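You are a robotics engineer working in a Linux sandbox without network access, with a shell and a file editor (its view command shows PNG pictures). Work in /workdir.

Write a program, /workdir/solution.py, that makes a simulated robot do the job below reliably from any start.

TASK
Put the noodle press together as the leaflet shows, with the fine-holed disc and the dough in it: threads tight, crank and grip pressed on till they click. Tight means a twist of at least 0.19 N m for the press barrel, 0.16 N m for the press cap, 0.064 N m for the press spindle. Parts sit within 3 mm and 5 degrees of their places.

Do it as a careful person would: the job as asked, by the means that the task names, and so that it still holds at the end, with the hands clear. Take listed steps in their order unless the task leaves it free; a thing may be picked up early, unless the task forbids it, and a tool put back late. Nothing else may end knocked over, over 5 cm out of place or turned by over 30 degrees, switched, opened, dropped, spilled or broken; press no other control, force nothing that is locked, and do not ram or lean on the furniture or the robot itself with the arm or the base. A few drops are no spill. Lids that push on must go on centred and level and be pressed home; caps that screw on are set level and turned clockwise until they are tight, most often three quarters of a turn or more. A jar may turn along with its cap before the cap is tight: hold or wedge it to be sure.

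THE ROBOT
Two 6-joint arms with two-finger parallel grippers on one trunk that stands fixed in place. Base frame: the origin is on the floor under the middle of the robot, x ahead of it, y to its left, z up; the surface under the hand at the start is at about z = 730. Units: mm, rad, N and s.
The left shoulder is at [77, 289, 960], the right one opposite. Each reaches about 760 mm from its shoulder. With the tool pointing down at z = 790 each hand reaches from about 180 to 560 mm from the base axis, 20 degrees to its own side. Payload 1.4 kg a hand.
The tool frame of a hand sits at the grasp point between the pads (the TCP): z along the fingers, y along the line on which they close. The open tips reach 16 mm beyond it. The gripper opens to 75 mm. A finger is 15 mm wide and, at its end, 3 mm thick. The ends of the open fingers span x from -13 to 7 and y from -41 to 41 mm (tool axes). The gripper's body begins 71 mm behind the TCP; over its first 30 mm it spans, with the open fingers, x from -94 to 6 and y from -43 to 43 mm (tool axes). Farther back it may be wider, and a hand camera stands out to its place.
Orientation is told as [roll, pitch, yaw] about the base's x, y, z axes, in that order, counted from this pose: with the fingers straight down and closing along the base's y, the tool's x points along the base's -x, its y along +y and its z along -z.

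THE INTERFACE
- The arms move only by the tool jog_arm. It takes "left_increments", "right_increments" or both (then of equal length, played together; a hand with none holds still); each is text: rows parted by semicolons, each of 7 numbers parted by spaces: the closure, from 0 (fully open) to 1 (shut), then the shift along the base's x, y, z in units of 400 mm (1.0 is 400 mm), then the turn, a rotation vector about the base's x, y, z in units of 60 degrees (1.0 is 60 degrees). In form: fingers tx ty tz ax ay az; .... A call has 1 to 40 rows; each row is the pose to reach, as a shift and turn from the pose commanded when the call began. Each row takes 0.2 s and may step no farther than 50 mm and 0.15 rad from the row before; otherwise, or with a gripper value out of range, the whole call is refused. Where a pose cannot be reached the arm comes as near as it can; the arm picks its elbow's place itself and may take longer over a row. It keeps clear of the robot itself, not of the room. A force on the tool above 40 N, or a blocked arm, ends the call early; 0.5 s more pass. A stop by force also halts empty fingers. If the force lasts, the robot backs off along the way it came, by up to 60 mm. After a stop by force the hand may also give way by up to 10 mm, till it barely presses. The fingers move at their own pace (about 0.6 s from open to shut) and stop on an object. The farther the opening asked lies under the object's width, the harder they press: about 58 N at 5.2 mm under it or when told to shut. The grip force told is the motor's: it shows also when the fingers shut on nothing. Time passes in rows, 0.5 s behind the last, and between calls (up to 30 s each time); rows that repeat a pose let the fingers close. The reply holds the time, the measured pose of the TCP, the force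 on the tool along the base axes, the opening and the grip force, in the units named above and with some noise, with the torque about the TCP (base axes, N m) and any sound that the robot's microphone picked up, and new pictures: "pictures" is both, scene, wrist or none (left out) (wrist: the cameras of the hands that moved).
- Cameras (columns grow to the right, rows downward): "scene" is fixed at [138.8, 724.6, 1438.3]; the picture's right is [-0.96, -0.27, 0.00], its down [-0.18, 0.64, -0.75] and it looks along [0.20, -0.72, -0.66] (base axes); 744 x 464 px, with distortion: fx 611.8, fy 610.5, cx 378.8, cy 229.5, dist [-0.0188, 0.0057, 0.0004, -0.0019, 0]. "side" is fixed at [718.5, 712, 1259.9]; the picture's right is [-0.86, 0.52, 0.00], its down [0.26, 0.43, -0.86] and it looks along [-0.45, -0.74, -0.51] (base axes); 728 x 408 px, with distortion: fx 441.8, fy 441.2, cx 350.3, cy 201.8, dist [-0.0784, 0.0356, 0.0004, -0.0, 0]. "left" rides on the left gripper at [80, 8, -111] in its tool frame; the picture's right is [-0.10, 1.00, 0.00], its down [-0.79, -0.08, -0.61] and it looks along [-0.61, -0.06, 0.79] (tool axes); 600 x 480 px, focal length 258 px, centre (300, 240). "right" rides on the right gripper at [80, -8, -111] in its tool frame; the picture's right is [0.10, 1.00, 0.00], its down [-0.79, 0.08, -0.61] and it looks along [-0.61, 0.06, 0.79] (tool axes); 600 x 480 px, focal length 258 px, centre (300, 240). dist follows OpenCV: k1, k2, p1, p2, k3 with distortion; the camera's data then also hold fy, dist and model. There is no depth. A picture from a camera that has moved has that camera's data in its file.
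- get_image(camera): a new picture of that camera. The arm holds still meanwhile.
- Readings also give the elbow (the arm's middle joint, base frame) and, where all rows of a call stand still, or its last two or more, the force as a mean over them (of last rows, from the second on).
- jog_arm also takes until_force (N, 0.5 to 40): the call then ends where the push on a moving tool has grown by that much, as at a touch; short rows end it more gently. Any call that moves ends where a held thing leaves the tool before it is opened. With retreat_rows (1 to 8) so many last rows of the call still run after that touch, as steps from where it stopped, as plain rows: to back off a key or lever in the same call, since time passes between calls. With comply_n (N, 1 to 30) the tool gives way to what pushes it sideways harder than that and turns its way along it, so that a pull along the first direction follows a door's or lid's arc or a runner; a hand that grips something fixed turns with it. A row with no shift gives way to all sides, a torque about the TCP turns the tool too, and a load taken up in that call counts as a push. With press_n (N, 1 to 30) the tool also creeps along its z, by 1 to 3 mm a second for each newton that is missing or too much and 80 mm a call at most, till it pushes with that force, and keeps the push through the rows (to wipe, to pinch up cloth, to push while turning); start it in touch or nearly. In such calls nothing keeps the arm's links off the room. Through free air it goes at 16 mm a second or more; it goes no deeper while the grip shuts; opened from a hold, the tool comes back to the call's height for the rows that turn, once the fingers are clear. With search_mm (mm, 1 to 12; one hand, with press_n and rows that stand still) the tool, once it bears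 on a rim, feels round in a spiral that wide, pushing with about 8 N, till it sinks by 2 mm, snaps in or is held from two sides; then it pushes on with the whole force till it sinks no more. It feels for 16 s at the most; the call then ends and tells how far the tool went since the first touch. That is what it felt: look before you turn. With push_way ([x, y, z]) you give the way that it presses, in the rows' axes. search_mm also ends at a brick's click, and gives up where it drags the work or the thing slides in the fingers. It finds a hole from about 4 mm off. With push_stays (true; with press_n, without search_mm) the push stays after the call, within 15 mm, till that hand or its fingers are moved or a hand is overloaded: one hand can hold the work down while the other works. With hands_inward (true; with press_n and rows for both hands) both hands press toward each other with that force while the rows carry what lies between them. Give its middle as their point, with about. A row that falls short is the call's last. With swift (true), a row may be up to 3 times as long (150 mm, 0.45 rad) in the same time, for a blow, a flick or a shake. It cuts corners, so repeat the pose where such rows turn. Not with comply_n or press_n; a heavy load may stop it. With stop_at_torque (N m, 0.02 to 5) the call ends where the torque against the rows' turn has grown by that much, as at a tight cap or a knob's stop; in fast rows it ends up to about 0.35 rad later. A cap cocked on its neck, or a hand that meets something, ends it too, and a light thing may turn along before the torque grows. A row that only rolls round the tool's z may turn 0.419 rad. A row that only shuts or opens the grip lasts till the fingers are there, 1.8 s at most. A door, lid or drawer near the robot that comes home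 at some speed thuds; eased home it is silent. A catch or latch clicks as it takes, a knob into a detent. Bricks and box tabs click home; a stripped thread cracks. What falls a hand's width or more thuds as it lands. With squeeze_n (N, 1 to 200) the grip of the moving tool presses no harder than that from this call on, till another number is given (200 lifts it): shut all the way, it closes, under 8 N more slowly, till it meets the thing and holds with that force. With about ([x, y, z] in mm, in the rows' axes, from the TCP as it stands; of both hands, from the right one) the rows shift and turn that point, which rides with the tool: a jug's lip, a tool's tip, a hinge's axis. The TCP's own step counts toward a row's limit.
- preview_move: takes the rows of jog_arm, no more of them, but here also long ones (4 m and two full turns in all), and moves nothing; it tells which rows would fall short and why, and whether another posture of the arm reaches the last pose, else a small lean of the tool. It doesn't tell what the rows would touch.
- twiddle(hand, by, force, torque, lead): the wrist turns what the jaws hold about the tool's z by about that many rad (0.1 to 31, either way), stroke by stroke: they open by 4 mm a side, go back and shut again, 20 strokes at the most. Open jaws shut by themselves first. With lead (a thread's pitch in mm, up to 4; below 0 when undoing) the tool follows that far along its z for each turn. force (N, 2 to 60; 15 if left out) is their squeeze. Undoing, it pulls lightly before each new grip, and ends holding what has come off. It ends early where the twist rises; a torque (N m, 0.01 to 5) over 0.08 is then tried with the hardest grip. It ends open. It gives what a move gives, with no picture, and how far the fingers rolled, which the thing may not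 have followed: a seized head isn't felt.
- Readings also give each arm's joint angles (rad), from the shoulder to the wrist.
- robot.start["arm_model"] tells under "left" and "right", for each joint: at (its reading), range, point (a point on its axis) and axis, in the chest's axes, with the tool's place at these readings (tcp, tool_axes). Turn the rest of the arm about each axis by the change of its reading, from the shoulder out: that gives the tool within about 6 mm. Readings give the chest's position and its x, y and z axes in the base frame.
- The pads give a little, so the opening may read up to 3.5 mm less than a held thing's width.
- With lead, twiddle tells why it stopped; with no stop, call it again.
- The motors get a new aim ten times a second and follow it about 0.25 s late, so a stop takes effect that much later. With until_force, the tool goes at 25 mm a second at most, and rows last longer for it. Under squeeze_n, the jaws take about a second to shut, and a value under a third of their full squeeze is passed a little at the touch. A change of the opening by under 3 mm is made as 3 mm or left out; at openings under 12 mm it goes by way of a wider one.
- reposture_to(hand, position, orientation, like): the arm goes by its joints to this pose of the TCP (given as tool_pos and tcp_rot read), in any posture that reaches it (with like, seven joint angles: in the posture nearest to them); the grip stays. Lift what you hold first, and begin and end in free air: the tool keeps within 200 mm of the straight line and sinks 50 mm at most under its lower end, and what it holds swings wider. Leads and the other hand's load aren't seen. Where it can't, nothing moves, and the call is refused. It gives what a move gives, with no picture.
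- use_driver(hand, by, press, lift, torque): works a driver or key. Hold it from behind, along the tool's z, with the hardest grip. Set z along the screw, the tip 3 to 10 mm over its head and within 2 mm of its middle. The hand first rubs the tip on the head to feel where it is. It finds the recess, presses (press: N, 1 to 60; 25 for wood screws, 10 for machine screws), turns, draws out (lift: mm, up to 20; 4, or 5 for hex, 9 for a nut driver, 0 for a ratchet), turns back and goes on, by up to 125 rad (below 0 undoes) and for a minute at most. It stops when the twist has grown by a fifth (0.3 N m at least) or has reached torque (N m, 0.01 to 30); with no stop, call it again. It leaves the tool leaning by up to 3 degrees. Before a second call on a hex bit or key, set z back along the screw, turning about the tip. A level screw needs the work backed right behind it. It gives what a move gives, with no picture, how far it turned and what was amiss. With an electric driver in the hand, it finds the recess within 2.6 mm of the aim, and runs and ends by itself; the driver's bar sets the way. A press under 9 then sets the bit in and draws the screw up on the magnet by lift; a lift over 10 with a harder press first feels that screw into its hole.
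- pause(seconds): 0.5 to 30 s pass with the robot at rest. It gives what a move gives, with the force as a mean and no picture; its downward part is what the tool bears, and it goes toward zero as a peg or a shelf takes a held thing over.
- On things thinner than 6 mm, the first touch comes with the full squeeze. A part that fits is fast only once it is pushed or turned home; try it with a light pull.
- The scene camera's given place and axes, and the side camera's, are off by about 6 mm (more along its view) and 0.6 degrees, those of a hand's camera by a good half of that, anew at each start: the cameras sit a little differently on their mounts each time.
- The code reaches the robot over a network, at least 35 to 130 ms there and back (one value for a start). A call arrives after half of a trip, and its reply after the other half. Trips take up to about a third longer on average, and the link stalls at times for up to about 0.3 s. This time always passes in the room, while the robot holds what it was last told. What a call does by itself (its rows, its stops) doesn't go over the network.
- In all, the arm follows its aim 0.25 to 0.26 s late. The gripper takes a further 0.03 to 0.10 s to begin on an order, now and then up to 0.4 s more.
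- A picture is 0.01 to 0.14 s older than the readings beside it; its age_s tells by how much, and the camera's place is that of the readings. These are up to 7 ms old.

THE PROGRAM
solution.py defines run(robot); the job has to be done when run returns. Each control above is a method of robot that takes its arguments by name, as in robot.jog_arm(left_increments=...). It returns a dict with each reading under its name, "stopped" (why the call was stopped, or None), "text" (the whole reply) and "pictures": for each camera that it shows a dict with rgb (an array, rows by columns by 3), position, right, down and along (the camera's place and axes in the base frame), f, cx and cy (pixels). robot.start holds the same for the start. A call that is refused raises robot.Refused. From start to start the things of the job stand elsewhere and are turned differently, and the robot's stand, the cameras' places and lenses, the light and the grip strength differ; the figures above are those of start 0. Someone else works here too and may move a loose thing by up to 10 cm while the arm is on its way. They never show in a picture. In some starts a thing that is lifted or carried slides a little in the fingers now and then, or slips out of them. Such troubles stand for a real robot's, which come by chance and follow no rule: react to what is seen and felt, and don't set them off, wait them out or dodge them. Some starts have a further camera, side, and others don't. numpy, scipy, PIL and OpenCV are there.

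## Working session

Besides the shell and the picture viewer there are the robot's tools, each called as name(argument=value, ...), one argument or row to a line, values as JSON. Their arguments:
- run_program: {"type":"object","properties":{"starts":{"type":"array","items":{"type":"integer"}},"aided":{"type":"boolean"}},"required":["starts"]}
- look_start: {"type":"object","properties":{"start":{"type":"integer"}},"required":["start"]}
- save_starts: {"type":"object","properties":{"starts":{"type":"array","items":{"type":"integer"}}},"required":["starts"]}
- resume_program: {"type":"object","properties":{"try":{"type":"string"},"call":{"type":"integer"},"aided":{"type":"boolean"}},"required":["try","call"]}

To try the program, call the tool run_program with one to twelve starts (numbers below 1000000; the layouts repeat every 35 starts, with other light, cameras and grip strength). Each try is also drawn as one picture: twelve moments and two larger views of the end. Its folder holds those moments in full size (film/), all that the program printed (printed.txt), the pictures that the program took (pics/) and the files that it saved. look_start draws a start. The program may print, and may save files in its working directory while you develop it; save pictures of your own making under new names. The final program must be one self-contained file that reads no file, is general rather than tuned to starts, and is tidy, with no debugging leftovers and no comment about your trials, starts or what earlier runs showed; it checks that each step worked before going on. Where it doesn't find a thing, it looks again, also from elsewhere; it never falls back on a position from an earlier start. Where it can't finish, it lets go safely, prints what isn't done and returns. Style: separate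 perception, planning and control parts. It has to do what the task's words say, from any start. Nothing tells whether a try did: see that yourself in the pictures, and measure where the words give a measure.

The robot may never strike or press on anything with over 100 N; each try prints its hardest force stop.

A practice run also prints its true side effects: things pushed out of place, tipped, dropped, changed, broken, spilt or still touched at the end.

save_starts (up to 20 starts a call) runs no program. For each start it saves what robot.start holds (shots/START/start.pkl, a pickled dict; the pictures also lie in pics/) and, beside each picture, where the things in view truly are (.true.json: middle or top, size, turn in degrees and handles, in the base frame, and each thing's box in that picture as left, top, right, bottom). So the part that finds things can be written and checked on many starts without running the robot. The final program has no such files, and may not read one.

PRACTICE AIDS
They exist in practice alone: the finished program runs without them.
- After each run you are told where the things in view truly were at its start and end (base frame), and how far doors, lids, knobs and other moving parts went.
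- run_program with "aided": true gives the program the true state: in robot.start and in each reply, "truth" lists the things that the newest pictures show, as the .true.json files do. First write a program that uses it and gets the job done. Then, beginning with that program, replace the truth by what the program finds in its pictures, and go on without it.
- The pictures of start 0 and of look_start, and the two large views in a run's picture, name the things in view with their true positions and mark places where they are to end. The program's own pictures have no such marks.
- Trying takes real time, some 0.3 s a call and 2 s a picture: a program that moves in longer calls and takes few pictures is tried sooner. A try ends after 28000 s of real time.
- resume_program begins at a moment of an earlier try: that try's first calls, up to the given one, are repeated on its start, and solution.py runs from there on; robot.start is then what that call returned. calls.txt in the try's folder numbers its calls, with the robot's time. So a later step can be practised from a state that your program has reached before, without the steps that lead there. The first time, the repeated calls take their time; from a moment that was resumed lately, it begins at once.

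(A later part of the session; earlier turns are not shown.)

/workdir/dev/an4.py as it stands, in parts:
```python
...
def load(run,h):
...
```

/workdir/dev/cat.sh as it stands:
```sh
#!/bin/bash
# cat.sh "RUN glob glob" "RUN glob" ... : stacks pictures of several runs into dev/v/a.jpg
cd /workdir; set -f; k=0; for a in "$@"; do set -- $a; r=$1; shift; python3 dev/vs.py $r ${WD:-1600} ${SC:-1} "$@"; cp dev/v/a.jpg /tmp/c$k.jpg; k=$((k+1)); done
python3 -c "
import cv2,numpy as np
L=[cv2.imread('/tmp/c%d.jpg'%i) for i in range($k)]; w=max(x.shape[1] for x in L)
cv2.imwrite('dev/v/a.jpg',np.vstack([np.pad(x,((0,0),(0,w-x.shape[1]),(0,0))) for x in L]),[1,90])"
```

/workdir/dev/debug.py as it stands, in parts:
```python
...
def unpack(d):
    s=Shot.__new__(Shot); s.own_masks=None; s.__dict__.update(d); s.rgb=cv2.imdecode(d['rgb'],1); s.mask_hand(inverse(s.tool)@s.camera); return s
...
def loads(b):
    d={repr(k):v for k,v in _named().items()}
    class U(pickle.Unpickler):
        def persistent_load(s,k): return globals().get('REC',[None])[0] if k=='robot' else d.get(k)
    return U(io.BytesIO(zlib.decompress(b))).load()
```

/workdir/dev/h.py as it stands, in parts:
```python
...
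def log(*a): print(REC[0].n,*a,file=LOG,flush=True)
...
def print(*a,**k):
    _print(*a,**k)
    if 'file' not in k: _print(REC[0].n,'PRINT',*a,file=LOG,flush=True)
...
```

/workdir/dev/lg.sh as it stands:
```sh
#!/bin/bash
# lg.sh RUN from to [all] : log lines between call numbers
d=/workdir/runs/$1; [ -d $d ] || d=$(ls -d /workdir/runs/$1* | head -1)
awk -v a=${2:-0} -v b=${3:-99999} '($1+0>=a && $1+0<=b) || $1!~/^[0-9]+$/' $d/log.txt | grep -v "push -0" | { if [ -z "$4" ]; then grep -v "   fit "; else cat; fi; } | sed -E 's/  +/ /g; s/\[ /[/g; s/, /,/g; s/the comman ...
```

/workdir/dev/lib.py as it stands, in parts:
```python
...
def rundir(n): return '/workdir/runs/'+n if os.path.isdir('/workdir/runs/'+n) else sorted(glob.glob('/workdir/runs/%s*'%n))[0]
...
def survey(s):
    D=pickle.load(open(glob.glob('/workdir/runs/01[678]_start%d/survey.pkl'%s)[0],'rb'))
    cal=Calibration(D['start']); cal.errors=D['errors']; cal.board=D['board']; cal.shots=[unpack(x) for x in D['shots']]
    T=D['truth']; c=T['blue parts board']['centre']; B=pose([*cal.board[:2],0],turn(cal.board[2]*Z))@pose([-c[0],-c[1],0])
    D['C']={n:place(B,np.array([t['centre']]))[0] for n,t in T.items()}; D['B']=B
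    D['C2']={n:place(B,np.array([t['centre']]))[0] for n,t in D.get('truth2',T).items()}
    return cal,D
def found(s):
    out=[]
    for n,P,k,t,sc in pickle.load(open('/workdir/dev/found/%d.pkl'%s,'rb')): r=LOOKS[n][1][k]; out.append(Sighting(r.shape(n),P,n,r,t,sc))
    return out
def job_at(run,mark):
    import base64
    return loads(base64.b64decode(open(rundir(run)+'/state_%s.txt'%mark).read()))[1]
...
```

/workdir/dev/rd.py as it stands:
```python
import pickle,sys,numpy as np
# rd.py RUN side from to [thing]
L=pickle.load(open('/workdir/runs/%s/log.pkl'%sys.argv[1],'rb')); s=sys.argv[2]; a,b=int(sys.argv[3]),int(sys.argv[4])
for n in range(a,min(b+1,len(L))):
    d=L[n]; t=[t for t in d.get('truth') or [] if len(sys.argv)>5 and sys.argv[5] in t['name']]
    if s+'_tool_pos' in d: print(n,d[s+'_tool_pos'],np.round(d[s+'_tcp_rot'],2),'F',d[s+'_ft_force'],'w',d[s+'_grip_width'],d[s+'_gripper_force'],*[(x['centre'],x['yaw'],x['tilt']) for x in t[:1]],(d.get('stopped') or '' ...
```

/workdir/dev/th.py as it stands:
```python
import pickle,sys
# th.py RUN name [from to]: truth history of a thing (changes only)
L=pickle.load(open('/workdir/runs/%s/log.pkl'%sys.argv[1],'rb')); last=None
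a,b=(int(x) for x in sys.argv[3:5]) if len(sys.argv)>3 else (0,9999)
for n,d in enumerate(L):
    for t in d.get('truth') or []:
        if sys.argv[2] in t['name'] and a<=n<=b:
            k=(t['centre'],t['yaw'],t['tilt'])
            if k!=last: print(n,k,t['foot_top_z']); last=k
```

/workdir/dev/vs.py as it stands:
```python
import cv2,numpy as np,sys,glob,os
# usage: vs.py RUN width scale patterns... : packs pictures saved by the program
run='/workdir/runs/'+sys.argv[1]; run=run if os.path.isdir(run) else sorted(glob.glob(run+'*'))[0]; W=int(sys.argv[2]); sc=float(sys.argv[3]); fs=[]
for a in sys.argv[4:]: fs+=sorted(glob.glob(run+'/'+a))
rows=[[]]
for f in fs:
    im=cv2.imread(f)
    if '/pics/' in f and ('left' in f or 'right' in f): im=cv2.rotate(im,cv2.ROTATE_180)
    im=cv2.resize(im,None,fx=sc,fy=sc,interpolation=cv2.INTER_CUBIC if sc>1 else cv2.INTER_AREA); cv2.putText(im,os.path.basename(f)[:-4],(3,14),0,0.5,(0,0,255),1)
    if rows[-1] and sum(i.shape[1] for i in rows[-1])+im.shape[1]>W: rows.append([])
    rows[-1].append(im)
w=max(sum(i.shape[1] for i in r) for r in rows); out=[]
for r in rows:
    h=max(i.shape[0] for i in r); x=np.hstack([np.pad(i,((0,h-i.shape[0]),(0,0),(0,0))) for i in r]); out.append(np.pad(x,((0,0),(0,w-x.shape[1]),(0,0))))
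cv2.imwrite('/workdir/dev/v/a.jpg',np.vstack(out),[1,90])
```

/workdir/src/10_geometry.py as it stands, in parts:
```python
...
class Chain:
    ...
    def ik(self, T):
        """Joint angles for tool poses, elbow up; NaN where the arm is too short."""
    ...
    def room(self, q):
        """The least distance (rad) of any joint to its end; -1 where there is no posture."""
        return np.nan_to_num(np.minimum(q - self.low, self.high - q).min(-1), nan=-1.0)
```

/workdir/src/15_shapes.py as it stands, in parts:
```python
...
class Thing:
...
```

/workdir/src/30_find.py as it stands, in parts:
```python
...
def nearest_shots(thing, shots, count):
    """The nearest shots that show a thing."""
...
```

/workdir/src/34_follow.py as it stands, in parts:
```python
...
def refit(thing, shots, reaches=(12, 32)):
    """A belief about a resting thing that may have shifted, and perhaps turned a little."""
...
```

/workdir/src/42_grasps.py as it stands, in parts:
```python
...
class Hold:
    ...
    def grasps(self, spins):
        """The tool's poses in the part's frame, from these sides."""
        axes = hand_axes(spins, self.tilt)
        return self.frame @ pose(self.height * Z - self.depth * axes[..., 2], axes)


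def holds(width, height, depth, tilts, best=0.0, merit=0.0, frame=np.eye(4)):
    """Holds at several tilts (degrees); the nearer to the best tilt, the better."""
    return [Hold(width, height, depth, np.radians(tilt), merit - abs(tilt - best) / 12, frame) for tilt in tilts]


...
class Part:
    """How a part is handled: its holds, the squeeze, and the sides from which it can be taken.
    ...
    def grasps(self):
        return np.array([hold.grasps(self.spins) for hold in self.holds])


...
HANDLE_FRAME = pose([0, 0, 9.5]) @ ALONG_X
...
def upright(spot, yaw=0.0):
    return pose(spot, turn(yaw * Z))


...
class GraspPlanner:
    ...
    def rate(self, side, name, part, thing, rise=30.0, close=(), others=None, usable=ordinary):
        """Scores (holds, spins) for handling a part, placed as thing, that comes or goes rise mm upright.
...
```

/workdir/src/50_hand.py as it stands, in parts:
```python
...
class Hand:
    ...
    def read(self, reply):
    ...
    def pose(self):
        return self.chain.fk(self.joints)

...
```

```bash
cd /workdir && for r in 036_start2 036_start27 036_start23 035_start2 036_start31 035_start32; do echo $r; grep -E "plan dough|picked.*dough|PRINT.*dough" runs/$r/log.txt | cut -c1-210 | head -9; done
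```

```text
036_start2
235 plan dough [('left', -80, 60, 5, [471, 186, 762], 0), ('left', 55, 70, 6, [350, -258, 851], 1)]
242 picked left pos [663.  141.6 786.2] F [ 3.3 -1.6 -0.6] T [ 0.03  0.02 -0.03] w 35.9 gf 0.4 [] dough [683, 118, 766] y41 t60 [722, 810]
247 plan dough [('left', 55, 70, 6, [350, -258, 851], 1)]
249 PRINT Trouble with the dough: the dough is not where it was.
294 plan dough [('left', -70, 60, 5, [541, 262, 742], 1), ('left', 55, 70, 6, [350, -257, 851], 1)]
301 picked left pos [661.9 126.4 776.6] F [-0.6  0.4 -2.6] T [ 0.03 -0.04  0.  ] w 33.9 gf 5.1 [] dough [676, 119, 785] y44 t62 [742, 828]
306 plan dough [('left', 55, 70, 6, [350, -257, 851], 1)]
314 picked left pos [540.3 262.3 839.2] F [-0.7 -0.2 -3.3] T [ 0.03 -0.09  0.01] w 33.5 gf 4.4 [] dough [537, 255, 804] y-99 t178 [762, 846]
036_start27
244 plan dough [('left', -55, 70, 6, [469, 81, 742], 1), ('right', 35, 70, 6, [339, -213, 851], 1)]
248 PRINT Trouble with the dough: the left hand cannot go straight on.
295 plan dough [('left', -50, 71, 9, [467, 116, 742], 1), ('right', 35, 70, 6, [337, -213, 851], 1)]
303 picked left pos [663.6  33.8 775.4] F [ 8.4 -4.8 -3.9] T [ 0.01 -0.01  0.04] w 35.5 gf 2.5 [] dough [688, 6, 762] y-99 t98 [731, 793]
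308 plan dough [('right', 35, 70, 6, [337, -213, 851], 1)]
311 PRINT Trouble with the dough: the dough is not where it was.
356 plan dough [('right', -45, 70, 6, [382, -413, 742], 1)]
364 picked right pos [423.6  71.3 787. ] F [-0.1  0.  -4.5] T [-0.03 -0.04 -0.01] w 35.2 gf 3.0 [] dough [441, 76, 777] y127 t98 [744, 811]
369 plan dough [('right', 20, 70, 6, [338, -214, 851], 1)]
036_start23
422 PRINT Giving up: the barrel could not be put on. Not done: barrel, dough, piston, cap, spindle, crank, grip.
035_start2
466 plan dough []
466 plan dough []
466 PRINT Trouble with the dough: no hand can bring the dough to its place.
511 plan dough []
511 plan dough []
511 PRINT Trouble with the dough: no hand can bring the dough to its place.
555 plan dough []
555 plan dough []
555 PRINT Trouble with the dough: no hand can bring the dough to its place.
036_start31
269 plan dough [('right', -45, 70, 6, [280, -159, 851], 1)]
278 picked right pos [613.9 -22.9 770.4] F [ 2.1  1.5 -3. ] T [ 0.01 -0.08 -0.03] w 35.2 gf 2.3 [] dough [635, -19, 767] y-102 t88 [742, 792]
349 PRINT Trouble with the dough: the right hand was stopped (out of reach).
035_start32
276 plan dough [('right', 35, 41, [320, -194, 851], 1)]
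285 picked right pos [ 572.6 -124.1  819.4] F [-0.5  0.1 -3.1] T [-0.01 -0.05 -0.02] w 35.5 gf 1.9 [] dough [571, -129, 790] y5 t3 [748, 832]
```

```bash
cd /workdir && grep -n "dough" dev/x*.py dev/r*.py dev/w.py dev/e*.py | grep -i -E "squeeze|set_jaws|grip" | cut -c1-220 | head; for r in runs/01[9]* runs/02[0-3]*; do echo $r $(grep -h -i -E "broken" $r/*.txt | cut -c1-160 | head -1); done; python3 - <<'E'
import pickle
L=pickle.load(open('/workdir/runs/036_start11/log.pkl','rb'))
for n,d in enumerate(L):
    if n>284 and 'left_gripper_force' in d and (d['left_gripper_force']>1 or max(map(abs,d['left_ft_force']))>9 or d.get('stopped')): print(n,d['left_grip_width'],d['left_gripper_force'],d['left_ft_force'],(d.get('stopped') or '')[:70])
E
```

```text
dev/r1.py:15:NAMES={'ring':'press ring','disc':'fine-holed disc','barrel':'press barrel','dough':'dough roll','piston':'press piston','cap':'press cap','spindle':'press spindle','crank':'press crank','grip':'wooden crank
dev/w.py:2:NAMES={'ring':'press ring','disc':'fine-holed disc','barrel':'press barrel','dough':'dough roll','piston':'press piston','cap':'press cap','spindle':'press spindle','crank':'press crank','grip':'wooden crank g
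dev/exp.py:1:NAMES={'ring':'press ring','disc':'fine-holed disc','barrel':'press barrel','dough':'dough roll','piston':'press piston','cap':'press cap','spindle':'press spindle','crank':'press crank','grip':'wooden crank
runs/019_start20
runs/020_start20
runs/021_start0
runs/022_start0
runs/023_start0
289 35.7 1.3 [0.1, 0.1, 0.4] stopped in row 2 (left hand): the held thing left the tool; the comman
```

```bash
cd /workdir && grep -il "broken" runs/*/*.txt | head; grep -i "broken" runs/036_start11/*.txt | cut -c1-300; grep -n -i "dough" dev/x*.py | cut -c1-200 | head -20; grep -E "^(5[0-9][0-9]) " runs/036_start11/log.txt | cut -c1-150 | head -20; python3 dev/rd.py 036_start11 left 500 506 dough;  python3 dev/rd.py 036_start11 left 553 560 dough
```

```text
dev/xl.py:9:    ok=(w.room.clearance('right',Posture(q,hold.jaws),('ring','barrel','cap','spindle','piston','dough'),(name,))>=5)&(R.chain.room(q)>.15)&(q[:,2]>.65)
dev/xl.py:31:    z=w.P(onto)[2,3]-742; close=('ring','barrel','disc','dough','piston','cap')
500    fit dough [-0.6  1.2 -3. ] [-0.1 -0.7 -0.1] m 0.68 s 1.00
503 PRINT Trouble with the dough: the jaws closed to 35 mm on the dough.
504   push -0 left pos [608.1 105.7 748.4] F [ 0.7 -1.4 -0.2] T [-0.03 -0.04  0.02] w 35.0 gf 0.5 []
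508   push -0 right pos [ 242.  -402.2  980.5] F [0.1 0.8 0.3] T [ 0.   -0.04 -0.02] w 75.1 gf 0.1 []
550 stock missing [] {'spare disc 1': ([316, 164, 748], 1.66), 'spare disc 2': ([307, 336, 747], 1.62), 'cap': ([284, -279, 755], 1.69), 'grip': ([508
550 plan dough [('left', -70, 70, 6, [411, 61, 742], 1), ('right', 20, 70, 6, [282, -140, 851], 1)]
552    fit dough [18.1 -2.6 -1.5] [ 0.1 -2.6  0.8] m 0.70 s 1.00
552 plan dough [('left', -80, 71, 9, [396, 300, 762], 0), ('left', 45, 70, 6, [282, -140, 851], 1)]
554    fit dough [-1.   1.1 -3.2] [-0.1 -0.7  0.3] m 0.68 s 1.00
557 PRINT Trouble with the dough: the jaws closed to 35 mm on the dough.
557 PRINT Giving up: the dough could not be put on. Not done: dough, piston, cap, spindle, crank, grip.
558   push -0 left pos [609.3 105.7 748.6] F [-0.6 -0.4  0. ] T [-0.01 -0.04 -0.04] w 35.0 gf 0.6 []
562   push -0 right pos [ 240.5 -402.9  985.4] F [-1.6  1.1 -0.1] T [ 0.02 -0.03 -0.01] w 75.1 gf 0.1 []
562 END wall 1241
501 [606.3, 61.8, 790.7] [-0.06 -0.86  0.04] F [0.9, -0.1, 0.4] w 52.0 0.1 ([633.0, 76.0, 765.0], 94.0, 61) 
502 [614.7, 63.7, 770.0] [-0.04 -0.84  0.03] F [-6.0, 2.5, 1.7] w 52.0 0.0 ([633.0, 76.0, 765.0], 94.0, 61) 
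503 [615.3, 63.6, 770.8] [-0.04 -0.84  0.03] F [-4.6, 1.5, 1.7] w 35.0 0.1 ([633.0, 76.0, 765.0], 94.0, 61) 
504 [615.9, 62.8, 772.0] [-0.05 -0.84  0.04] F [0.7, -1.4, -0.2] w 35.0 0.5 ([633.0, 76.0, 765.0], 94.0, 61) 
505 [615.7, 62.2, 771.7] [-0.05 -0.84  0.03] F [1.1, -0.3, 0.5] w 52.0 0.1 ([633.0, 76.0, 765.0], 94.0, 61) 
506 [583.8, 61.8, 802.5] [-0.05 -0.83  0.05] F [4.2, -2.2, -2.1] w 52.0 0.1 ([633.0, 76.0, 765.0], 94.0, 61) 
553 [584.8, 66.0, 806.0] [-0.04 -0.82  0.03] F [-5.8, 2.9, 1.5] w 52.0 0.2 ([633.0, 76.0, 765.0], 94.0, 61) 
555 [607.4, 58.6, 791.0] [-0.06 -0.86  0.05] F [-3.2, 1.8, 2.0] w 52.0 0.1 ([633.0, 76.0, 765.0], 94.0, 61) 
556 [616.3, 63.6, 771.0] [-0.04 -0.84  0.04] F [-3.2, 2.3, 2.1] w 52.0 0.1 ([633.0, 76.0, 765.0], 94.0, 61) 
557 [617.0, 63.5, 771.1] [-0.04 -0.83  0.04] F [-4.2, 2.0, 1.0] w 35.0 0.1 ([633.0, 76.0, 765.0], 94.0, 61) 
558 [617.2, 62.7, 772.3] [-0.04 -0.84  0.04] F [-0.6, -0.4, 0.0] w 35.0 0.6 ([633.0, 76.0, 765.0], 94.0, 61) 
559 [617.1, 62.7, 772.2] [-0.05 -0.83  0.04] F [-0.7, 0.7, -0.7] w 52.0 0.0 ([633.0, 76.0, 765.0], 94.0, 61) 
560 [585.4, 62.6, 802.8] [-0.04 -0.83  0.04] F [4.5, -1.7, -2.3] w 52.0 0.0 ([633.0, 76.0, 765.0], 94.0, 61) 
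```

```bash
cd /workdir && python3 dev/rd.py 036_start2 left 238 243 dough; python3 dev/rd.py 036_start2 left 297 303 dough; python3 dev/rd.py 036_start27 left 299 309 dough; WD=1600 dev/cat.sh "036_start2 v237_dough.jpg v242_dough.jpg v296_dough.jpg v301_dough.jpg" "036_start27 v297_dough.jpg v303_dough.jpg v305_dough.jpg v31[01]_dough.jpg"; ls runs/036_start27/v3[01]*
```

```text
238 [653.8, 143.9, 784.5] [-0.32 -0.67  0.04] F [-4.8, 1.2, 0.0] w 56.9 0.0 ([682.0, 133.0, 766.0], -22.0, 59) 
239 [665.3, 131.4, 765.9] [-0.33 -0.65  0.04] F [-7.6, 1.9, 0.8] w 56.9 0.0 ([682.0, 133.0, 766.0], -22.0, 59) 
240 [665.6, 132.3, 766.6] [-0.33 -0.65  0.04] F [0.9, 0.5, 0.2] w 32.8 6.5 ([682.0, 130.0, 766.0], -15.0, 59) stopped in row 1 (left hand): the held thing left the tool; 
241 [663.4, 134.2, 795.9] [-0.32 -0.64  0.04] F [3.3, -1.6, -0.6] w 35.9 0.4 ([683.0, 118.0, 766.0], 41.0, 60) 
243 [473.6, 237.0, 806.4] [ 0.02 -0.22 -1.6 ] F [5.4, -0.2, -1.2] w 35.9 0.1 ([683.0, 118.0, 766.0], 41.0, 60) 
297 [653.5, 123.0, 777.8] [-0.07 -0.86  0.04] F [-6.5, 2.4, 1.6] w 56.9 0.0 ([683.0, 118.0, 766.0], 41.0, 60) 
298 [670.1, 119.7, 763.2] [-0.05 -0.86  0.02] F [-4.9, 0.9, 0.8] w 56.9 0.2 ([683.0, 118.0, 766.0], 41.0, 60) 
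299 [670.2, 119.7, 763.4] [-0.05 -0.86  0.02] F [-2.3, 0.7, 1.1] w 33.9 4.8 ([683.0, 116.0, 766.0], 42.0, 60) stopped in row 2 (left hand): the held thing left the tool; 
300 [663.9, 121.6, 784.5] [-0.03 -0.83  0.  ] F [-0.6, 0.4, -2.6] w 33.9 5.1 ([676.0, 119.0, 785.0], 44.0, 62) 
302 [543.8, 259.0, 849.7] [0.01 1.24 1.86] F [2.1, 1.7, -1.5] w 33.9 5.3 ([545.0, 248.0, 823.0], -98.0, 176) 
299 [650.5, 10.7, 786.7] [-0.4  -0.78  0.2 ] F [-9.0, 3.6, 1.2] w 52.0 0.1 ([690.0, 7.0, 754.0], -91.0, 84) 
300 [664.9, 5.2, 773.0] [-0.4  -0.79  0.2 ] F [-7.4, 4.0, 1.2] w 52.0 0.1 ([690.0, 7.0, 754.0], -91.0, 84) 
301 [665.0, 5.1, 773.3] [-0.4  -0.79  0.2 ] F [-4.3, 1.5, 1.3] w 35.5 2.1 ([690.0, 7.0, 753.0], -91.0, 84) 
302 [664.5, 6.6, 793.3] [-0.39 -0.78  0.19] F [8.4, -4.8, -3.9] w 35.5 2.5 ([688.0, 6.0, 762.0], -98.0, 96) 
304 [457.6, 84.3, 857.0] [ 0.04  0.75 -2.37] F [2.0, -2.7, -0.9] w 35.5 1.6 ([482.0, 112.0, 828.0], 103.0, 151) 
306 [458.2, 89.8, 816.8] [ 0.08  0.73 -2.34] F [0.3, -1.0, 1.9] w 35.5 2.4 ([481.0, 113.0, 786.0], 101.0, 156) 
307 [458.4, 90.0, 816.9] [ 0.08  0.73 -2.35] F [-0.5, 0.1, 0.3] w 52.5 0.0 ([448.0, 83.0, 762.0], 133.0, 90) 
308 [434.5, 67.4, 855.3] [ 0.1   0.73 -2.33] F [0.2, -0.2, -1.7] w 52.5 0.1 ([448.0, 83.0, 762.0], 133.0, 90) 
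309 [252.8, 397.8, 990.1] [ 0.   -0.13  0.46] F [2.6, 1.8, 1.0] w 52.5 0.0 ([448.0, 83.0, 762.0], 133.0, 90) 
runs/036_start27/v303_dough.jpg
runs/036_start27/v305_dough.jpg
runs/036_start27/v311_dough.jpg
```

View /workdir/dev/v/a.jpg

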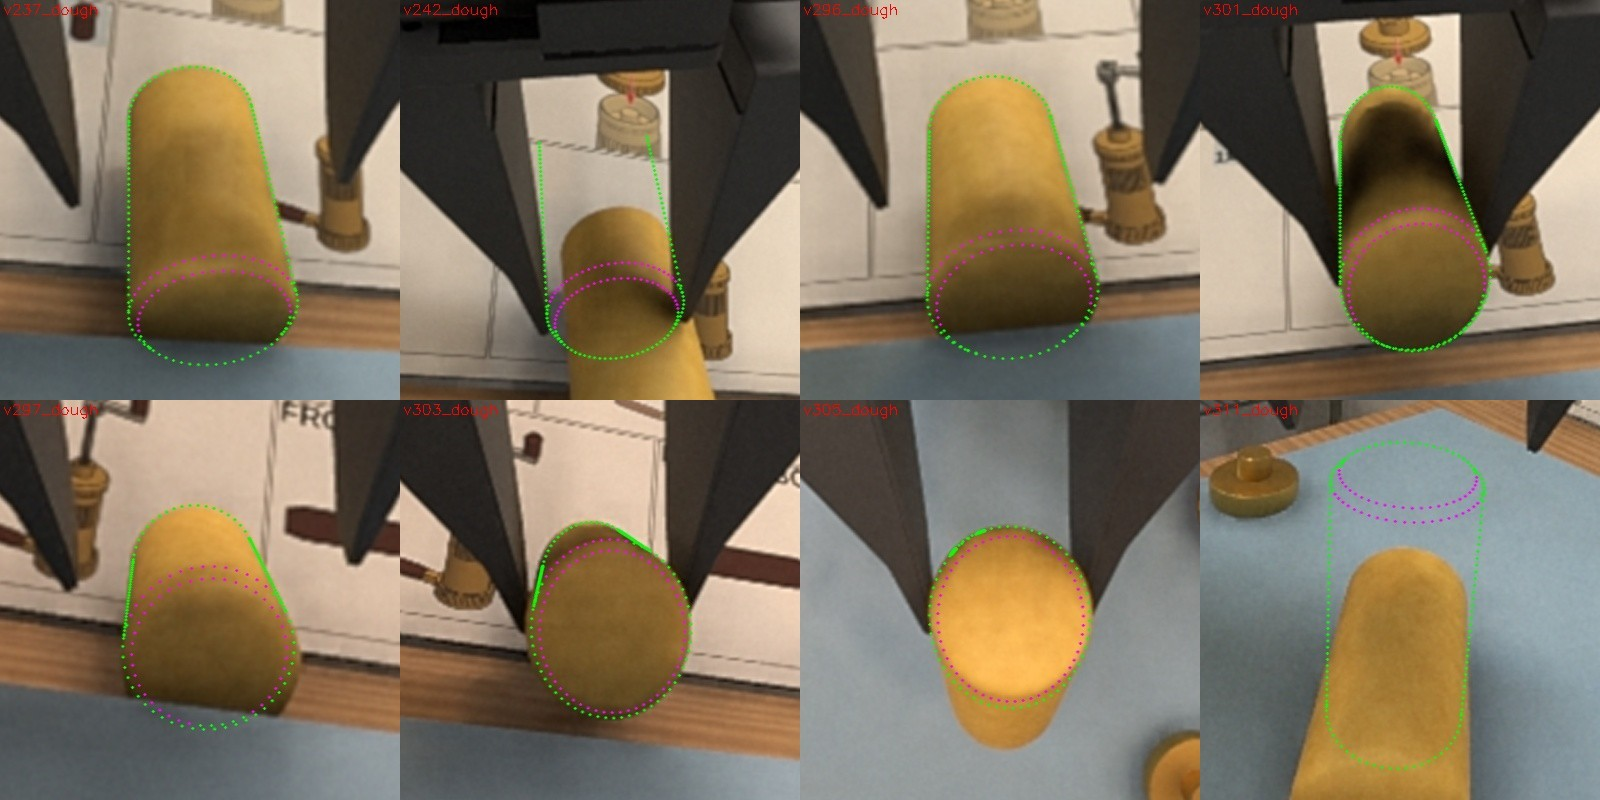

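```bash
cd /workdir && for r in runs/009* runs/01[0-5]* runs/019* runs/02[0-3]*; do echo $r $(grep -h -E '"dough": Part|dough.*squeeze|squeeze.*dough' $r/solution.py | cut -c1-200 | head -2); done; grep -h -i "dough" runs/019_start20/printed.txt runs/020_start20/printed.txt runs/021_start0/printed.txt runs/022_start0/printed.txt | cut -c1-220 | head -24
```

```text
runs/009_start0
runs/010_start0
runs/011_start0 "dough": Part(holds(41, 70, 6, STEEP[2:-3], 10) + holds(41, 45, 2, STEEP + (145,), 40, -15), 4.5, rolls=True),
runs/012_start0 "dough": Part(holds(41, 70, 6, STEEP[2:-3], 10) + holds(41, 45, 2, STEEP + (145,), 40, -15), 4.5, rolls=True),
runs/013_start0 "dough": Part(holds(41, 70, 6, STEEP[2:-3], 10) + holds(41, 45, 2, STEEP + (145,), 40, -15), 4.5, rolls=True),
runs/014_start0 "dough": Part(holds(41, 70, 6, STEEP[2:-3], 10) + holds(41, 45, 2, STEEP + (145,), 40, -15), 4.5, rolls=True),
runs/015_start0 "dough": Part(holds(41, 70, 6, STEEP[2:-3], 10) + holds(41, 45, 2, STEEP + (145,), 40, -15), 4.5, rolls=True),
runs/019_start20
runs/020_start20 "dough": Part(holds(41, 70, 6, STEEP[2:-3], 10) + holds(41, 45, 2, STEEP + (145,), 40, -15), 4.5, rolls=True),
runs/021_start0 "dough": Part(holds(41, 70, 6, STEEP[2:-3], 10) + holds(41, 45, 2, STEEP + (145,), 40, -15), 4.5, rolls=True),
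runs/022_start0 "dough": Part(holds(41, 70, 6, STEEP[2:-3], 10) + holds(41, 45, 2, STEEP + (145,), 40, -15), 4.5, rolls=True, give=6),
runs/023_start0 "dough": Part(holds(41, 70, 6, STEEP[2:-3], 10) + holds(41, 45, 2, STEEP + (145,), 40, -15), 4.5, rolls=True, give=6),
  plan dough 0.1s [('left', 35, 41, [348.0, -179.0, 856.0], 1)]
  fit 211 dough step [ 5.96 -1.33 -4.1 ] [-0.05 -0.63  7.85] m 0.85 s 1.00 d [0.61 0.28 0.51]
    H,t=put(w,'dough','barrel',117,lambda h:h.height>60); w.mark('doughover')
<run_path>.Trouble: the jaws closed to 35 mm on the dough
  plan dough 0.1s [('left', 35, 41, [352.0, -180.0, 856.0], 1)]
  fit 187 dough step [ 6.41 -1.98 -3.85] [-0.15 -0.5   6.79] m 0.86 s 1.00 d [0.59 0.27 0.48]
  fit 192 dough step [ 0.03  2.85 -0.34] [-0.16 -0.3   0.22] m 0.50 s 0.88 d [0.45 0.24 0.72]
  truth dough ([486.0, 228.0, 805.0], -161.0, 2, [763.0, 847.0])
  fit 194 dough step [0.21 0.65 5.54] [ 0.09  4.74 -0.01] m 0.44 s 0.87 d [0.58 0.26 0.9 ]
  fit 196 dough step [0.05 0.07 0.07] [-0. -0.  0.] m 0.44 s 0.87 d [0.19 0.14 0.32]
  fit 199 dough step [0.07 0.02 0.05] [-0. -0.  0.] m 0.44 s 0.87 d [0.2  0.14 0.32]
  truth dough ([358.0, -176.0, 909.0], 143.0, 6, [865.0, 952.0])
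MARK doughover call 199
  truth dough ([358.0, -176.0, 891.0], 143.0, 6, [848.0, 935.0])
  truth dough ([359.0, -177.0, 875.0], 143.0, 5, [832.0, 918.0])
  truth dough ([361.0, -178.0, 854.0], 143.0, 4, [812.0, 897.0])
  truth dough ([363.0, -177.0, 789.0], 140.0, 0, [748.0, 830.0])
MARK dough call 208
  truth dough ([363.0, -177.0, 789.0], 140.0, 0, [748.0, 830.0])
```

```bash
cd /workdir && for r in runs/02[4-9]* runs/03[0-6]*; do p=$(grep -h -A1 -E '"dough": Part' $r/solution.py | tr -d '\n' | sed -E 's/.*-(15|28)\)+, *//' | cut -c1-30); g=$(grep -h "picked.*dough" $r/log.txt 2>/dev/null | sed -E 's/.* w ([0-9.]+) gf ([0-9.]+).* (t[0-9]+) .*/\1:\2:\3/' | tr '\n' ' '); [ -n "$g" ] && echo ${r#runs/} "$p" $g; done; grep -n "give" runs/028*/solution.py | head -5 | cut -c1-220; ls dev/x*.py dev/r*.py -t | head -30 | xargs grep -l -i "dough" 
```

```text
024_start0 30), 34.8:2.8:t1
024_start1 30), 33.1:6.0:t0
024_start15 30), 34.9:4.0:t2
026_start0 30, leeway=9), 34.8:3.5:t1
026_start1 30, leeway=9), 33.5:5.5:t0
026_start15 30, leeway=9), 33.1:6.7:t1 33.8:4.5:t1
027_start0 30, leeway=9), 33.2:4.7:t2
027_start19 30, leeway=9), 35.3:2.3:t1
027_start22 30, leeway=9), 35.5:2.6:t1
027_start4 30, leeway=9), 35.5:2.5:t0
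033_start0 30, leeway=9), 33.8:4.4:t2
033_start1 30, leeway=9), 34.6:4.0:t1 34.6:3.9:t0
033_start15 30, leeway=9), 35.6:2.7:t0
033_start19 30, leeway=9), 35.6:2.7:t1
033_start22 30, leeway=9), 35.5:2.7:t1
033_start4 30, leeway=9), 35.5:3.1:t1
035_start13 30, leeway=9), 35.2:2.4:t1
035_start19 30, leeway=9), 35.3:3.2:t1
035_start21 30, leeway=9), 35.3:2.5:t65
035_start22 30, leeway=9), 35.5:2.7:t1
035_start32 30, leeway=9), 35.5:1.9:t3
035_start4 30, leeway=9), 35.5:3.2:t1
035_start9 30, leeway=9), 35.6:3.1:t1
036_start10 200, leans=(0.0, FLAT), give=6 35.3:2.5:t2
036_start11 200, leans=(0.0, FLAT), give=6 35.4:0.1:t59
036_start14 200, leans=(0.0, FLAT), give=6 33.9:4.5:t0 33.9:4.2:t1
036_start2 200, leans=(0.0, FLAT), give=6 35.9:0.4:t60 33.9:5.1:t62 33.5:4.4:t178
036_start24 200, leans=(0.0, FLAT), give=6 33.8:5.5:t1
036_start27 200, leans=(0.0, FLAT), give=6 35.5:2.5:t98 35.2:3.0:t98 35.5:3.0:t66 35.5:3.0:t63
036_start3 200, leans=(0.0, FLAT), give=6 35.6:2.7:t1
036_start31 200, leans=(0.0, FLAT), give=6 35.2:2.3:t88
036_start8 200, leans=(0.0, FLAT), give=6 35.6:2.7:t1
84:    """Points (n, 3) given in the frame(s) T, in the outer frame."""
323:        """This shape together with another one, whose pose is given in this one's frame."""
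594:    """Where the hands truly are, given what the motors read, and where the board lies.
883:    shakes gives each shot's doubt (mm) about its camera's place; screens are (shape, pose) that hide
1484:    give and no more. It is lifted clear by rise, and in the press the jaws may open by leeway.
dev/r1.py
dev/xl.py
```

```bash
cd /workdir && for r in runs/024_start0 runs/026_start0 runs/027_start0 runs/033_start0 runs/035_start4; do grep -h -E '"dough": Part' $r/solution.py | sed -E 's/.*-15\)//' ; grep -h "set_jaws.*squeeze" $r/solution.py | head -2 | cut -c1-150; done; cat dev/debug.py | head -40
```

```text
, 4.5, rolls=True, give=6),
    def set_jaws(self, opening, squeeze=200.0, rows=2):
        hand.set_jaws(0, part.squeeze, 6)
, 4.5, lies=(False, True), give=6),
    def set_jaws(self, opening, squeeze=200.0, rows=2):
        hand.set_jaws(0, part.squeeze, 6)
, 200, lies=(False, True), give=6),
    def set_jaws(self, opening, squeeze=200.0, rows=2):
        hand.set_jaws(hold.width - part.give if part.give else 0, part.squeeze, 6)
, 200, lies=(False, True), give=6),
    def set_jaws(self, opening, squeeze=200.0, rows=2):
        hand.set_jaws(hold.width - part.give if part.give else 0, part.squeeze, 6)
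, 200, lies=(False, True), give=6),
    def set_jaws(self, opening, squeeze=200.0, rows=2):
        hand.set_jaws(hold.width - part.give if part.give else 0, part.squeeze, 6)
import pickle,time,os,base64,zlib
np.set_printoptions(precision=2,suppress=True,linewidth=200)
class Rec:
    """logs calls; texts go to texts.txt"""
    def __init__(s,robot):
        s.r=robot; s.start=robot.start; s.Refused=robot.Refused; s.n=0; s.log=[]; s.truth={}; s.f=open('texts.txt','w'); s.keep('start',{},s.start); s.pic=0
    def keep(s,name,kw,r):
        d={k:v for k,v in r.items() if k!='pictures'}; d['call']=name; d['kw']=kw; s.log.append(d)
        for t in r.get('truth') or []: s.truth[t['name']]=t
        s.f.write('--- %d %s %s\n%s\n'%(s.n,name,{k:(v if 'incr' not in k else '%d rows, last %s'%(v.count(';')+1,v.split(';')[-1])) for k,v in kw.items()},r.get('text'))); s.f.flush()
    def __getattr__(s,name):
        def call(**kw):
            s.n+=1
            t0=time.time(); r=getattr(s.r,name)(**kw); s.f.write('wall %.1f\n'%(time.time()-t0)); s.keep(name,kw,r); return r
        return call
    def save(s): pickle.dump(s.log,open('log.pkl','wb'))
def crop(s,P,half=45,size=400,rot=True):
    c=s.project(np.array([P],float))[0]; h=half*s.focal/max(30,(np.array(P)-s.camera[:3,3])@s.camera[:3,2]); k=size/2/h
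    M=np.array([[k,0,size/2-k*c[0]],[0,k,size/2-k*c[1]]])
    if rot: M=np.array([[-1,0,size],[0,-1,size]])@np.vstack([M,[0,0,1]])
    return cv2.warpAffine(s.rgb[:,:,::-1].copy(),M,(size,size),flags=cv2.INTER_CUBIC),M
def overlay(s,bs,cam=None,screens=(),size=400,half=None):
    cam=s.camera if cam is None else cam
    C=np.vstack([place(b.pose,b.shape.corners[b.shape.corners[:,0]<(70 if len(bs)>1 else 999)]) for b in bs]); P=(C.min(0)+C.max(0))/2
    im,M=crop(s,P,half or np.linalg.norm(C-P,axis=1).max()*1.1+8,size)
    for b in bs:
        t=EdgeTrace(b,s,cam,list(screens)+[(o.shape,o.pose) for o in bs if o is not b])
        for p,o in zip(t.pixels@M[:,:2].T+M[:,2],t.outline):
            cv2.circle(im,(int(p[0]*16),int(p[1]*16)),14,(0,255,0) if o else (255,0,255),-1,cv2.LINE_AA,4)
    return im
def pack(s):
    d={k:v for k,v in s.__dict__.items() if k not in('tones','colours','slopes','free','frame','materials','own_masks')}; d['rgb']=cv2.imencode('.png',s.rgb)[1]; return d
def unpack(d):
    s=Shot.__new__(Shot); s.own_masks=None; s.__dict__.update(d); s.rgb=cv2.imdecode(d['rgb'],1); s.mask_hand(inverse(s.tool)@s.camera); return s
import io
def _named():
    d={('cls',k):v for k,v in globals().items() if isinstance(v,type) and v.__module__==Shape.__module__}
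    d.update({('shape',k):v for k,v in SHAPES.items()}); d.update({('table',k,i):s.table for k,v in SHAPES.items() for i,s in enumerate(v.solids) if hasattr(s,'table')})
    d.update({('step',s.name):s for s in STEPS}); d.update({('rest',k,i):r for k,v in LOOKS.items() for i,r in enumerate(v[1])}); return d
def dumps(o):
```

```bash
cd /workdir && W=200 dev/lg.sh 036_start23 43 62 | cut -c1-330 | head -20; python3 dev/rd.py 036_start23 right 44 53 barrel; python3 dev/th.py 036_start23 "crank grip" 0 60; python3 dev/th.py 036_start23 "parts board" 0 60; ls runs/036_start23/v0[45]*
```

```text
43 stock missing {'spare disc 1': ([327,97,750],1.67),'spare disc 2': ([330,268,746],1.64),'disc': ([329,181,747],1.68),'cap': ([494,-176,756],1.65),'grip': ([295,-221,752],1.65),'spindle': ([503,-367
43 MARK disc t 55 wall 62
43 site [332. -196.] 62 ['grip']
43 plan grip [('right',-85,19,10,[321,-396,753],0)]
50 picked right pos [294.8 -222.5 793.5] F [-0.1 -0.7 -1.6] T [0.04 -0.01 -0.01] w 20.0 gf 59.7 ['heard: thud,thud'] grip [301,-223,785] y33 t84 [771,800]
55 set down [321. -396. 753.]
55 plan disc [('right',30,1,11,[456,-96,769],1)]
44 [296.6, -211.8, 803.3] [ 0.02 -0.11 -0.33] F [1.0, -0.2, 0.1] w 37.1 0.2 ([242.0, -200.0, 767.0], 8.0, 90) 
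46 [296.1, -216.9, 785.1] [ 0.01 -0.11 -0.31] F [-1.0, 1.7, 1.4] w 37.1 0.0 ([242.0, -200.0, 767.0], 8.0, 90) 
47 [299.2, -219.3, 762.2] [ 0.01 -0.11 -0.31] F [-0.2, 1.4, 1.5] w 37.1 0.2 ([242.0, -200.0, 767.0], 8.0, 90) 
48 [299.3, -219.6, 762.2] [ 0.01 -0.11 -0.31] F [-0.5, 0.2, 2.0] w 20.0 59.0 ([257.0, -200.0, 767.0], 2.0, 90) 
49 [299.2, -219.4, 794.3] [ 0.   -0.11 -0.31] F [-0.1, -0.7, -1.6] w 20.0 59.7 ([94.0, -193.0, 69.0], -166.0, 90) 
51 [311.7, -398.2, 791.7] [-0.03 -0.23  0.07] F [2.4, 0.0, -0.1] w 20.0 59.1 ([95.0, -193.0, 70.0], -166.0, 90) 
53 [310.5, -394.4, 762.1] [-0.02 -0.22  0.06] F [-1.5, -2.2, 13.8] w 20.0 59.5 ([95.0, -193.0, 70.0], -166.0, 90) 
0 ([301.0, -219.0, 753.0], -21.0, 88) [741.0, 765.0]
48 ([301.0, -222.0, 754.0], 32.0, 84) [739.0, 768.0]
49 ([301.0, -223.0, 785.0], 33.0, 84) [771.0, 800.0]
51 ([314.0, -393.0, 781.0], 99.0, 91) [768.0, 795.0]
53 ([313.0, -390.0, 753.0], 95.0, 90) [740.0, 766.0]
54 ([314.0, -388.0, 753.0], 81.0, 87) [737.0, 768.0]
0 ([419.0, -70.0, 753.0], -90.0, 0) [730.0, 777.0]
runs/036_start23/v045_grip.jpg
runs/036_start23/v050_grip.jpg
runs/036_start23/v052_grip.jpg
runs/036_start23/v057_disc.jpg
```

```bash
cd /workdir/dev && cat > t9.py <<'E'
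from lib import *
def m(t,shots):
    shots=nearest_shots(t,shots,4); return round(refit(t,shots,(9,)).match,2)
for s in range(0,35,3):
    cal,D=survey(s); print(s,{t.name:m(t,cal.shots) for t in found(s) if t.name in('crank','spindle','disc')})
for run,n,mark in (('036_start24',729,'crank'),('036_start31',2725,'spindle'),('036_start31',2767,'spindle')):
    shots=[unpack(x) for x in loads(open(rundir(run)+'/stock%s.pkl'%n,'rb').read())[0]]
    T=job_at(run,'disc').room.things
    print(run,{k:m(T[k],shots) for k in('crank','spindle','disc')})
E
OMP_NUM_THREADS=1 python3 t9.py
```

```text
0 {'spindle': 0.87, 'disc': 0.95, 'crank': 0.74}
3 {'disc': 0.97, 'spindle': 0.79, 'crank': 0.71}
6 {'disc': 0.97, 'spindle': 0.77, 'crank': 0.7}
9 {'disc': 0.93, 'spindle': 0.83, 'crank': 0.7}
12 {'disc': 0.97, 'spindle': 0.87, 'crank': 0.68}
15 {'disc': 0.97, 'spindle': 0.86, 'crank': 0.73}
18 {'disc': 0.97, 'spindle': 0.84, 'crank': 0.76}
21 {'disc': 0.95, 'spindle': 0.82, 'crank': 0.74}
24 {'disc': 0.97, 'spindle': 0.84, 'crank': 0.71}
27 {'disc': 0.97, 'spindle': 0.82, 'crank': 0.72}
30 {'spindle': 0.85, 'disc': 0.86, 'crank': 0.74}
33 {'disc': 0.9, 'spindle': 0.83, 'crank': 0.72}
036_start24 {'crank': 0.35, 'spindle': 0.53, 'disc': 0.25}
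036_start31 {'crank': 0.34, 'spindle': 0.49, 'disc': 0.25}
036_start31 {'crank': 0.35, 'spindle': 0.47, 'disc': 0.21}
```

```bash
cd /workdir/dev && cat > t10.py <<'E'
from lib import *
J=job_at('036_start2','spindle'); room=J.room; S=J.sites
ring=room.things['ring']; room.things={'ring':ring}
P=Part(holds(19,110,11.5,(-70,-64,-58,-52,-46,-40,-34),-30,0,HANDLE_FRAME),200,np.array([np.pi]),round=False)
for x,y in((348,-254),(300,-254),(340,-200),(280,-160),(390,-200)):
  print(x,y,'span',np.linalg.norm(np.array([x,y])-room.chains['left'].base[:2]).round())
  for yaw in (40,50,62,74,86,98,110,122):
    ring.pose=upright([x,y,742],np.radians(yaw))
    th=Thing(ring.shape,ring.pose); sc=J.grasps.rate('left','ring',P,th,5)
    q=room.chains['left'].ik(ring.pose@P.grasps[3,0])
    print('  ',yaw,sc[:,0].round(),q.round(2))
E
OMP_NUM_THREADS=1 python3 t10.py; grep -h " site " ../runs/03[3-6]*/log.txt | cut -c1-60 | awk '{$1="";print}' | sort -u | tr '\n' ';'
```

```text
348 -254 span 624.0
   40 [-inf -inf -inf -inf -inf -inf -inf] [ 0.79   nan   nan   nan  0.91 -1.67]
   50 [-inf -inf -inf -inf -inf -inf -inf] [ 0.79   nan   nan   nan  0.91 -1.45]
   62 [-inf -inf -49.  -6.   4.   7. -inf] [ 0.81  1.3   0.66  0.94  0.95 -1.18]
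   74 [ -5.   7.  10.  10.  11.  11. -inf] [ 0.84  1.05  1.19  0.51  1.02 -0.9 ]
   86 [  9.  10.  10.  11.  11.  11. -inf] [ 0.89  0.91  1.48  0.23  1.14 -0.64]
   98 [ 10.  10.  11.  11.  11.  11. -inf] [ 0.96  0.83  1.66  0.05  1.28 -0.39]
   110 [ 10.  11.  11.  11.  12.  12. -inf] [ 1.04  0.79  1.75 -0.05  1.46 -0.15]
   122 [ 10.  11.  10.   9. -inf -inf -inf] [ 1.12  0.79  1.76 -0.06  1.64  0.09]
300 -254 span 604.0
   40 [-inf -inf -inf -inf -inf -inf -inf] [ 0.85   nan   nan   nan  0.91 -1.6 ]
   50 [-inf -inf -inf -inf -inf -inf -inf] [ 0.85   nan   nan   nan  0.92 -1.37]
   62 [  1.   6.  10.  10.  10.  10. -inf] [ 0.87  1.09  1.1   0.67  0.96 -1.1 ]
   74 [ 10.  10.  10.  10.  11.  11. -inf] [ 0.91  0.92  1.45  0.34  1.05 -0.82]
   86 [ 10.  10.  10.  11.  11.  11. -inf] [ 0.97  0.82  1.67  0.1   1.18 -0.56]
   98 [ 10.  10.  11.  11.  11.  12. -inf] [ 1.05  0.76  1.81 -0.05  1.34 -0.31]
   110 [ 14.  14.  14.  14.  14.  14. -inf] [ 1.14  0.73  1.87 -0.12  1.52 -0.07]
   122 [-inf -inf -inf -inf -inf -inf -inf] [ 1.23  0.74  1.85 -0.1   1.7   0.17]
340 -200 span 573.0
   40 [-inf -inf -inf -inf -inf -inf -inf] [ 0.74   nan   nan   nan  0.91 -1.74]
   50 [-inf -inf -inf -inf -inf -inf -inf] [ 0.73  1.44  0.37  1.3   0.91 -1.53]
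   62 [  7.  10.  10.  10.  10.  10. -inf] [ 0.74  1.06  1.14  0.74  0.93 -1.25]
   74 [ 10.  10.  10.  10.  10.  10. -inf] [ 0.77  0.89  1.5   0.4   1.   -0.97]
   86 [ 10.  10.  10.  11.  11.  11. -inf] [ 0.82  0.77  1.75  0.13  1.1  -0.7 ]
   98 [ 10.  10.  11.  11.  11.  11. -inf] [ 0.89  0.7   1.92 -0.07  1.25 -0.44]
   110 [ 10.  11.  11.  11.  12.  12. -inf] [ 0.98  0.66  2.01 -0.18  1.43 -0.19]
   122 [ 10.  10. -inf -inf -inf -inf -inf] [ 1.08  0.65  2.03 -0.2   1.61  0.06]
280 -160 span 510.0
   40 [  8.   7.   6.   3.  -1. -inf -inf] [ 0.76  1.16  0.94  1.13  0.91 -1.72]
   50 [  9.   9.  10.  10.  10.  10. -inf] [ 0.75  0.97  1.32  0.81  0.91 -1.5 ]
   62 [  9.  10.  10.  10.  10.  10. -inf] [ 0.77  0.8   1.66  0.47  0.94 -1.22]
   74 [ 10.  10.  10.  10.  10.  11. -inf] [ 0.81  0.68  1.92  0.17  1.01 -0.94]
   86 [ 10.  10.  10.  11.  11.  11. -inf] [ 0.87  0.59  2.12 -0.07  1.13 -0.65]
   98 [ 13.  14.  14.  15.  15.  15. -inf] [ 0.96  0.53  2.25 -0.25  1.29 -0.38]
   110 [ 11. -inf -inf -inf -inf -inf -inf] [ 1.07  0.5   2.32 -0.34  1.48 -0.12]
   122 [-inf -inf -inf -inf -inf -inf -inf] [ 1.19  0.5   2.32 -0.34  1.68  0.14]
390 -200 span 599.0
   40 [-inf -inf -inf -inf -inf -inf -inf] [ 0.68   nan   nan   nan  0.92 -1.81]
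   50 [-inf -inf -inf -inf -inf -inf -inf] [ 0.67   nan   nan   nan  0.91 -1.6 ]
   62 [-inf -inf -41. -17.  -5.   0. -inf] [ 0.68  1.31  0.64  1.04  0.92 -1.33]
   74 [  5.   9.  10.  10.  10.  10. -inf] [ 0.7   1.04  1.21  0.59  0.97 -1.05]
   86 [ 10.  10.  10.  11.  11.  11. -inf] [ 0.74  0.89  1.52  0.28  1.07 -0.78]
   98 [ 10.  10.  11.  11.  11.  11. -inf] [ 0.81  0.79  1.73  0.06  1.2  -0.52]
   110 [ 10.  11.  11.  11.  11.  12. -inf] [ 0.89  0.74  1.85 -0.08  1.37 -0.27]
   122 [ 10.  11.  11.  12.  12.  12. -inf] [ 0.98  0.72  1.9  -0.14  1.55 -0.03]
 site [ 251. -129.] 74 []; site [ 274. -157.] 74 []; site [ 281. -131.] 74 ['barrel']; site [ 283. -179.] 98 []; site [ 283. -183.] 98 []; site [ 283. -184.] 98 []; site [ 296. -195.] 62 []; site [ 303. -179.] 74 []; site [ 306. -197.] 62 []; site [ 314. -197.] 62 []; site [ 318. -193.] 74 []; site [ 319. -196.] 63 []; site [ 322. -184.] 74 []; site [ 322. -191.] 62 []; site [ 323. -185.] 74 []; site [ 324. -199.] 74 ['dough']; site [ 324. -200.] 75 []; site [ 327. -195.] 74 []; site [ 327. -198.] 75 []; site [ 332. -196.] 62 ['grip']; site [ 334. -203.] 63 []; site [ 335. -202.] 63 ['barrel']; site [ 335. -216.] 86 ['barrel']; site [ 336. -202.] 62 []; site [ 336. -203.] 62 []; site [ 340. -210.] 74 []; site [ 348. -186.] 74 []; site [ 348. -187.] 75 ['barrel']; site [ 348. -254.] 62 []; site [ 350. -187.] 74 ['barrel']; site [ 386. -243.] 74 ['barrel']; site [ 386. -244.] 74 ['barrel']; site [316. -61.] 74 [];
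```

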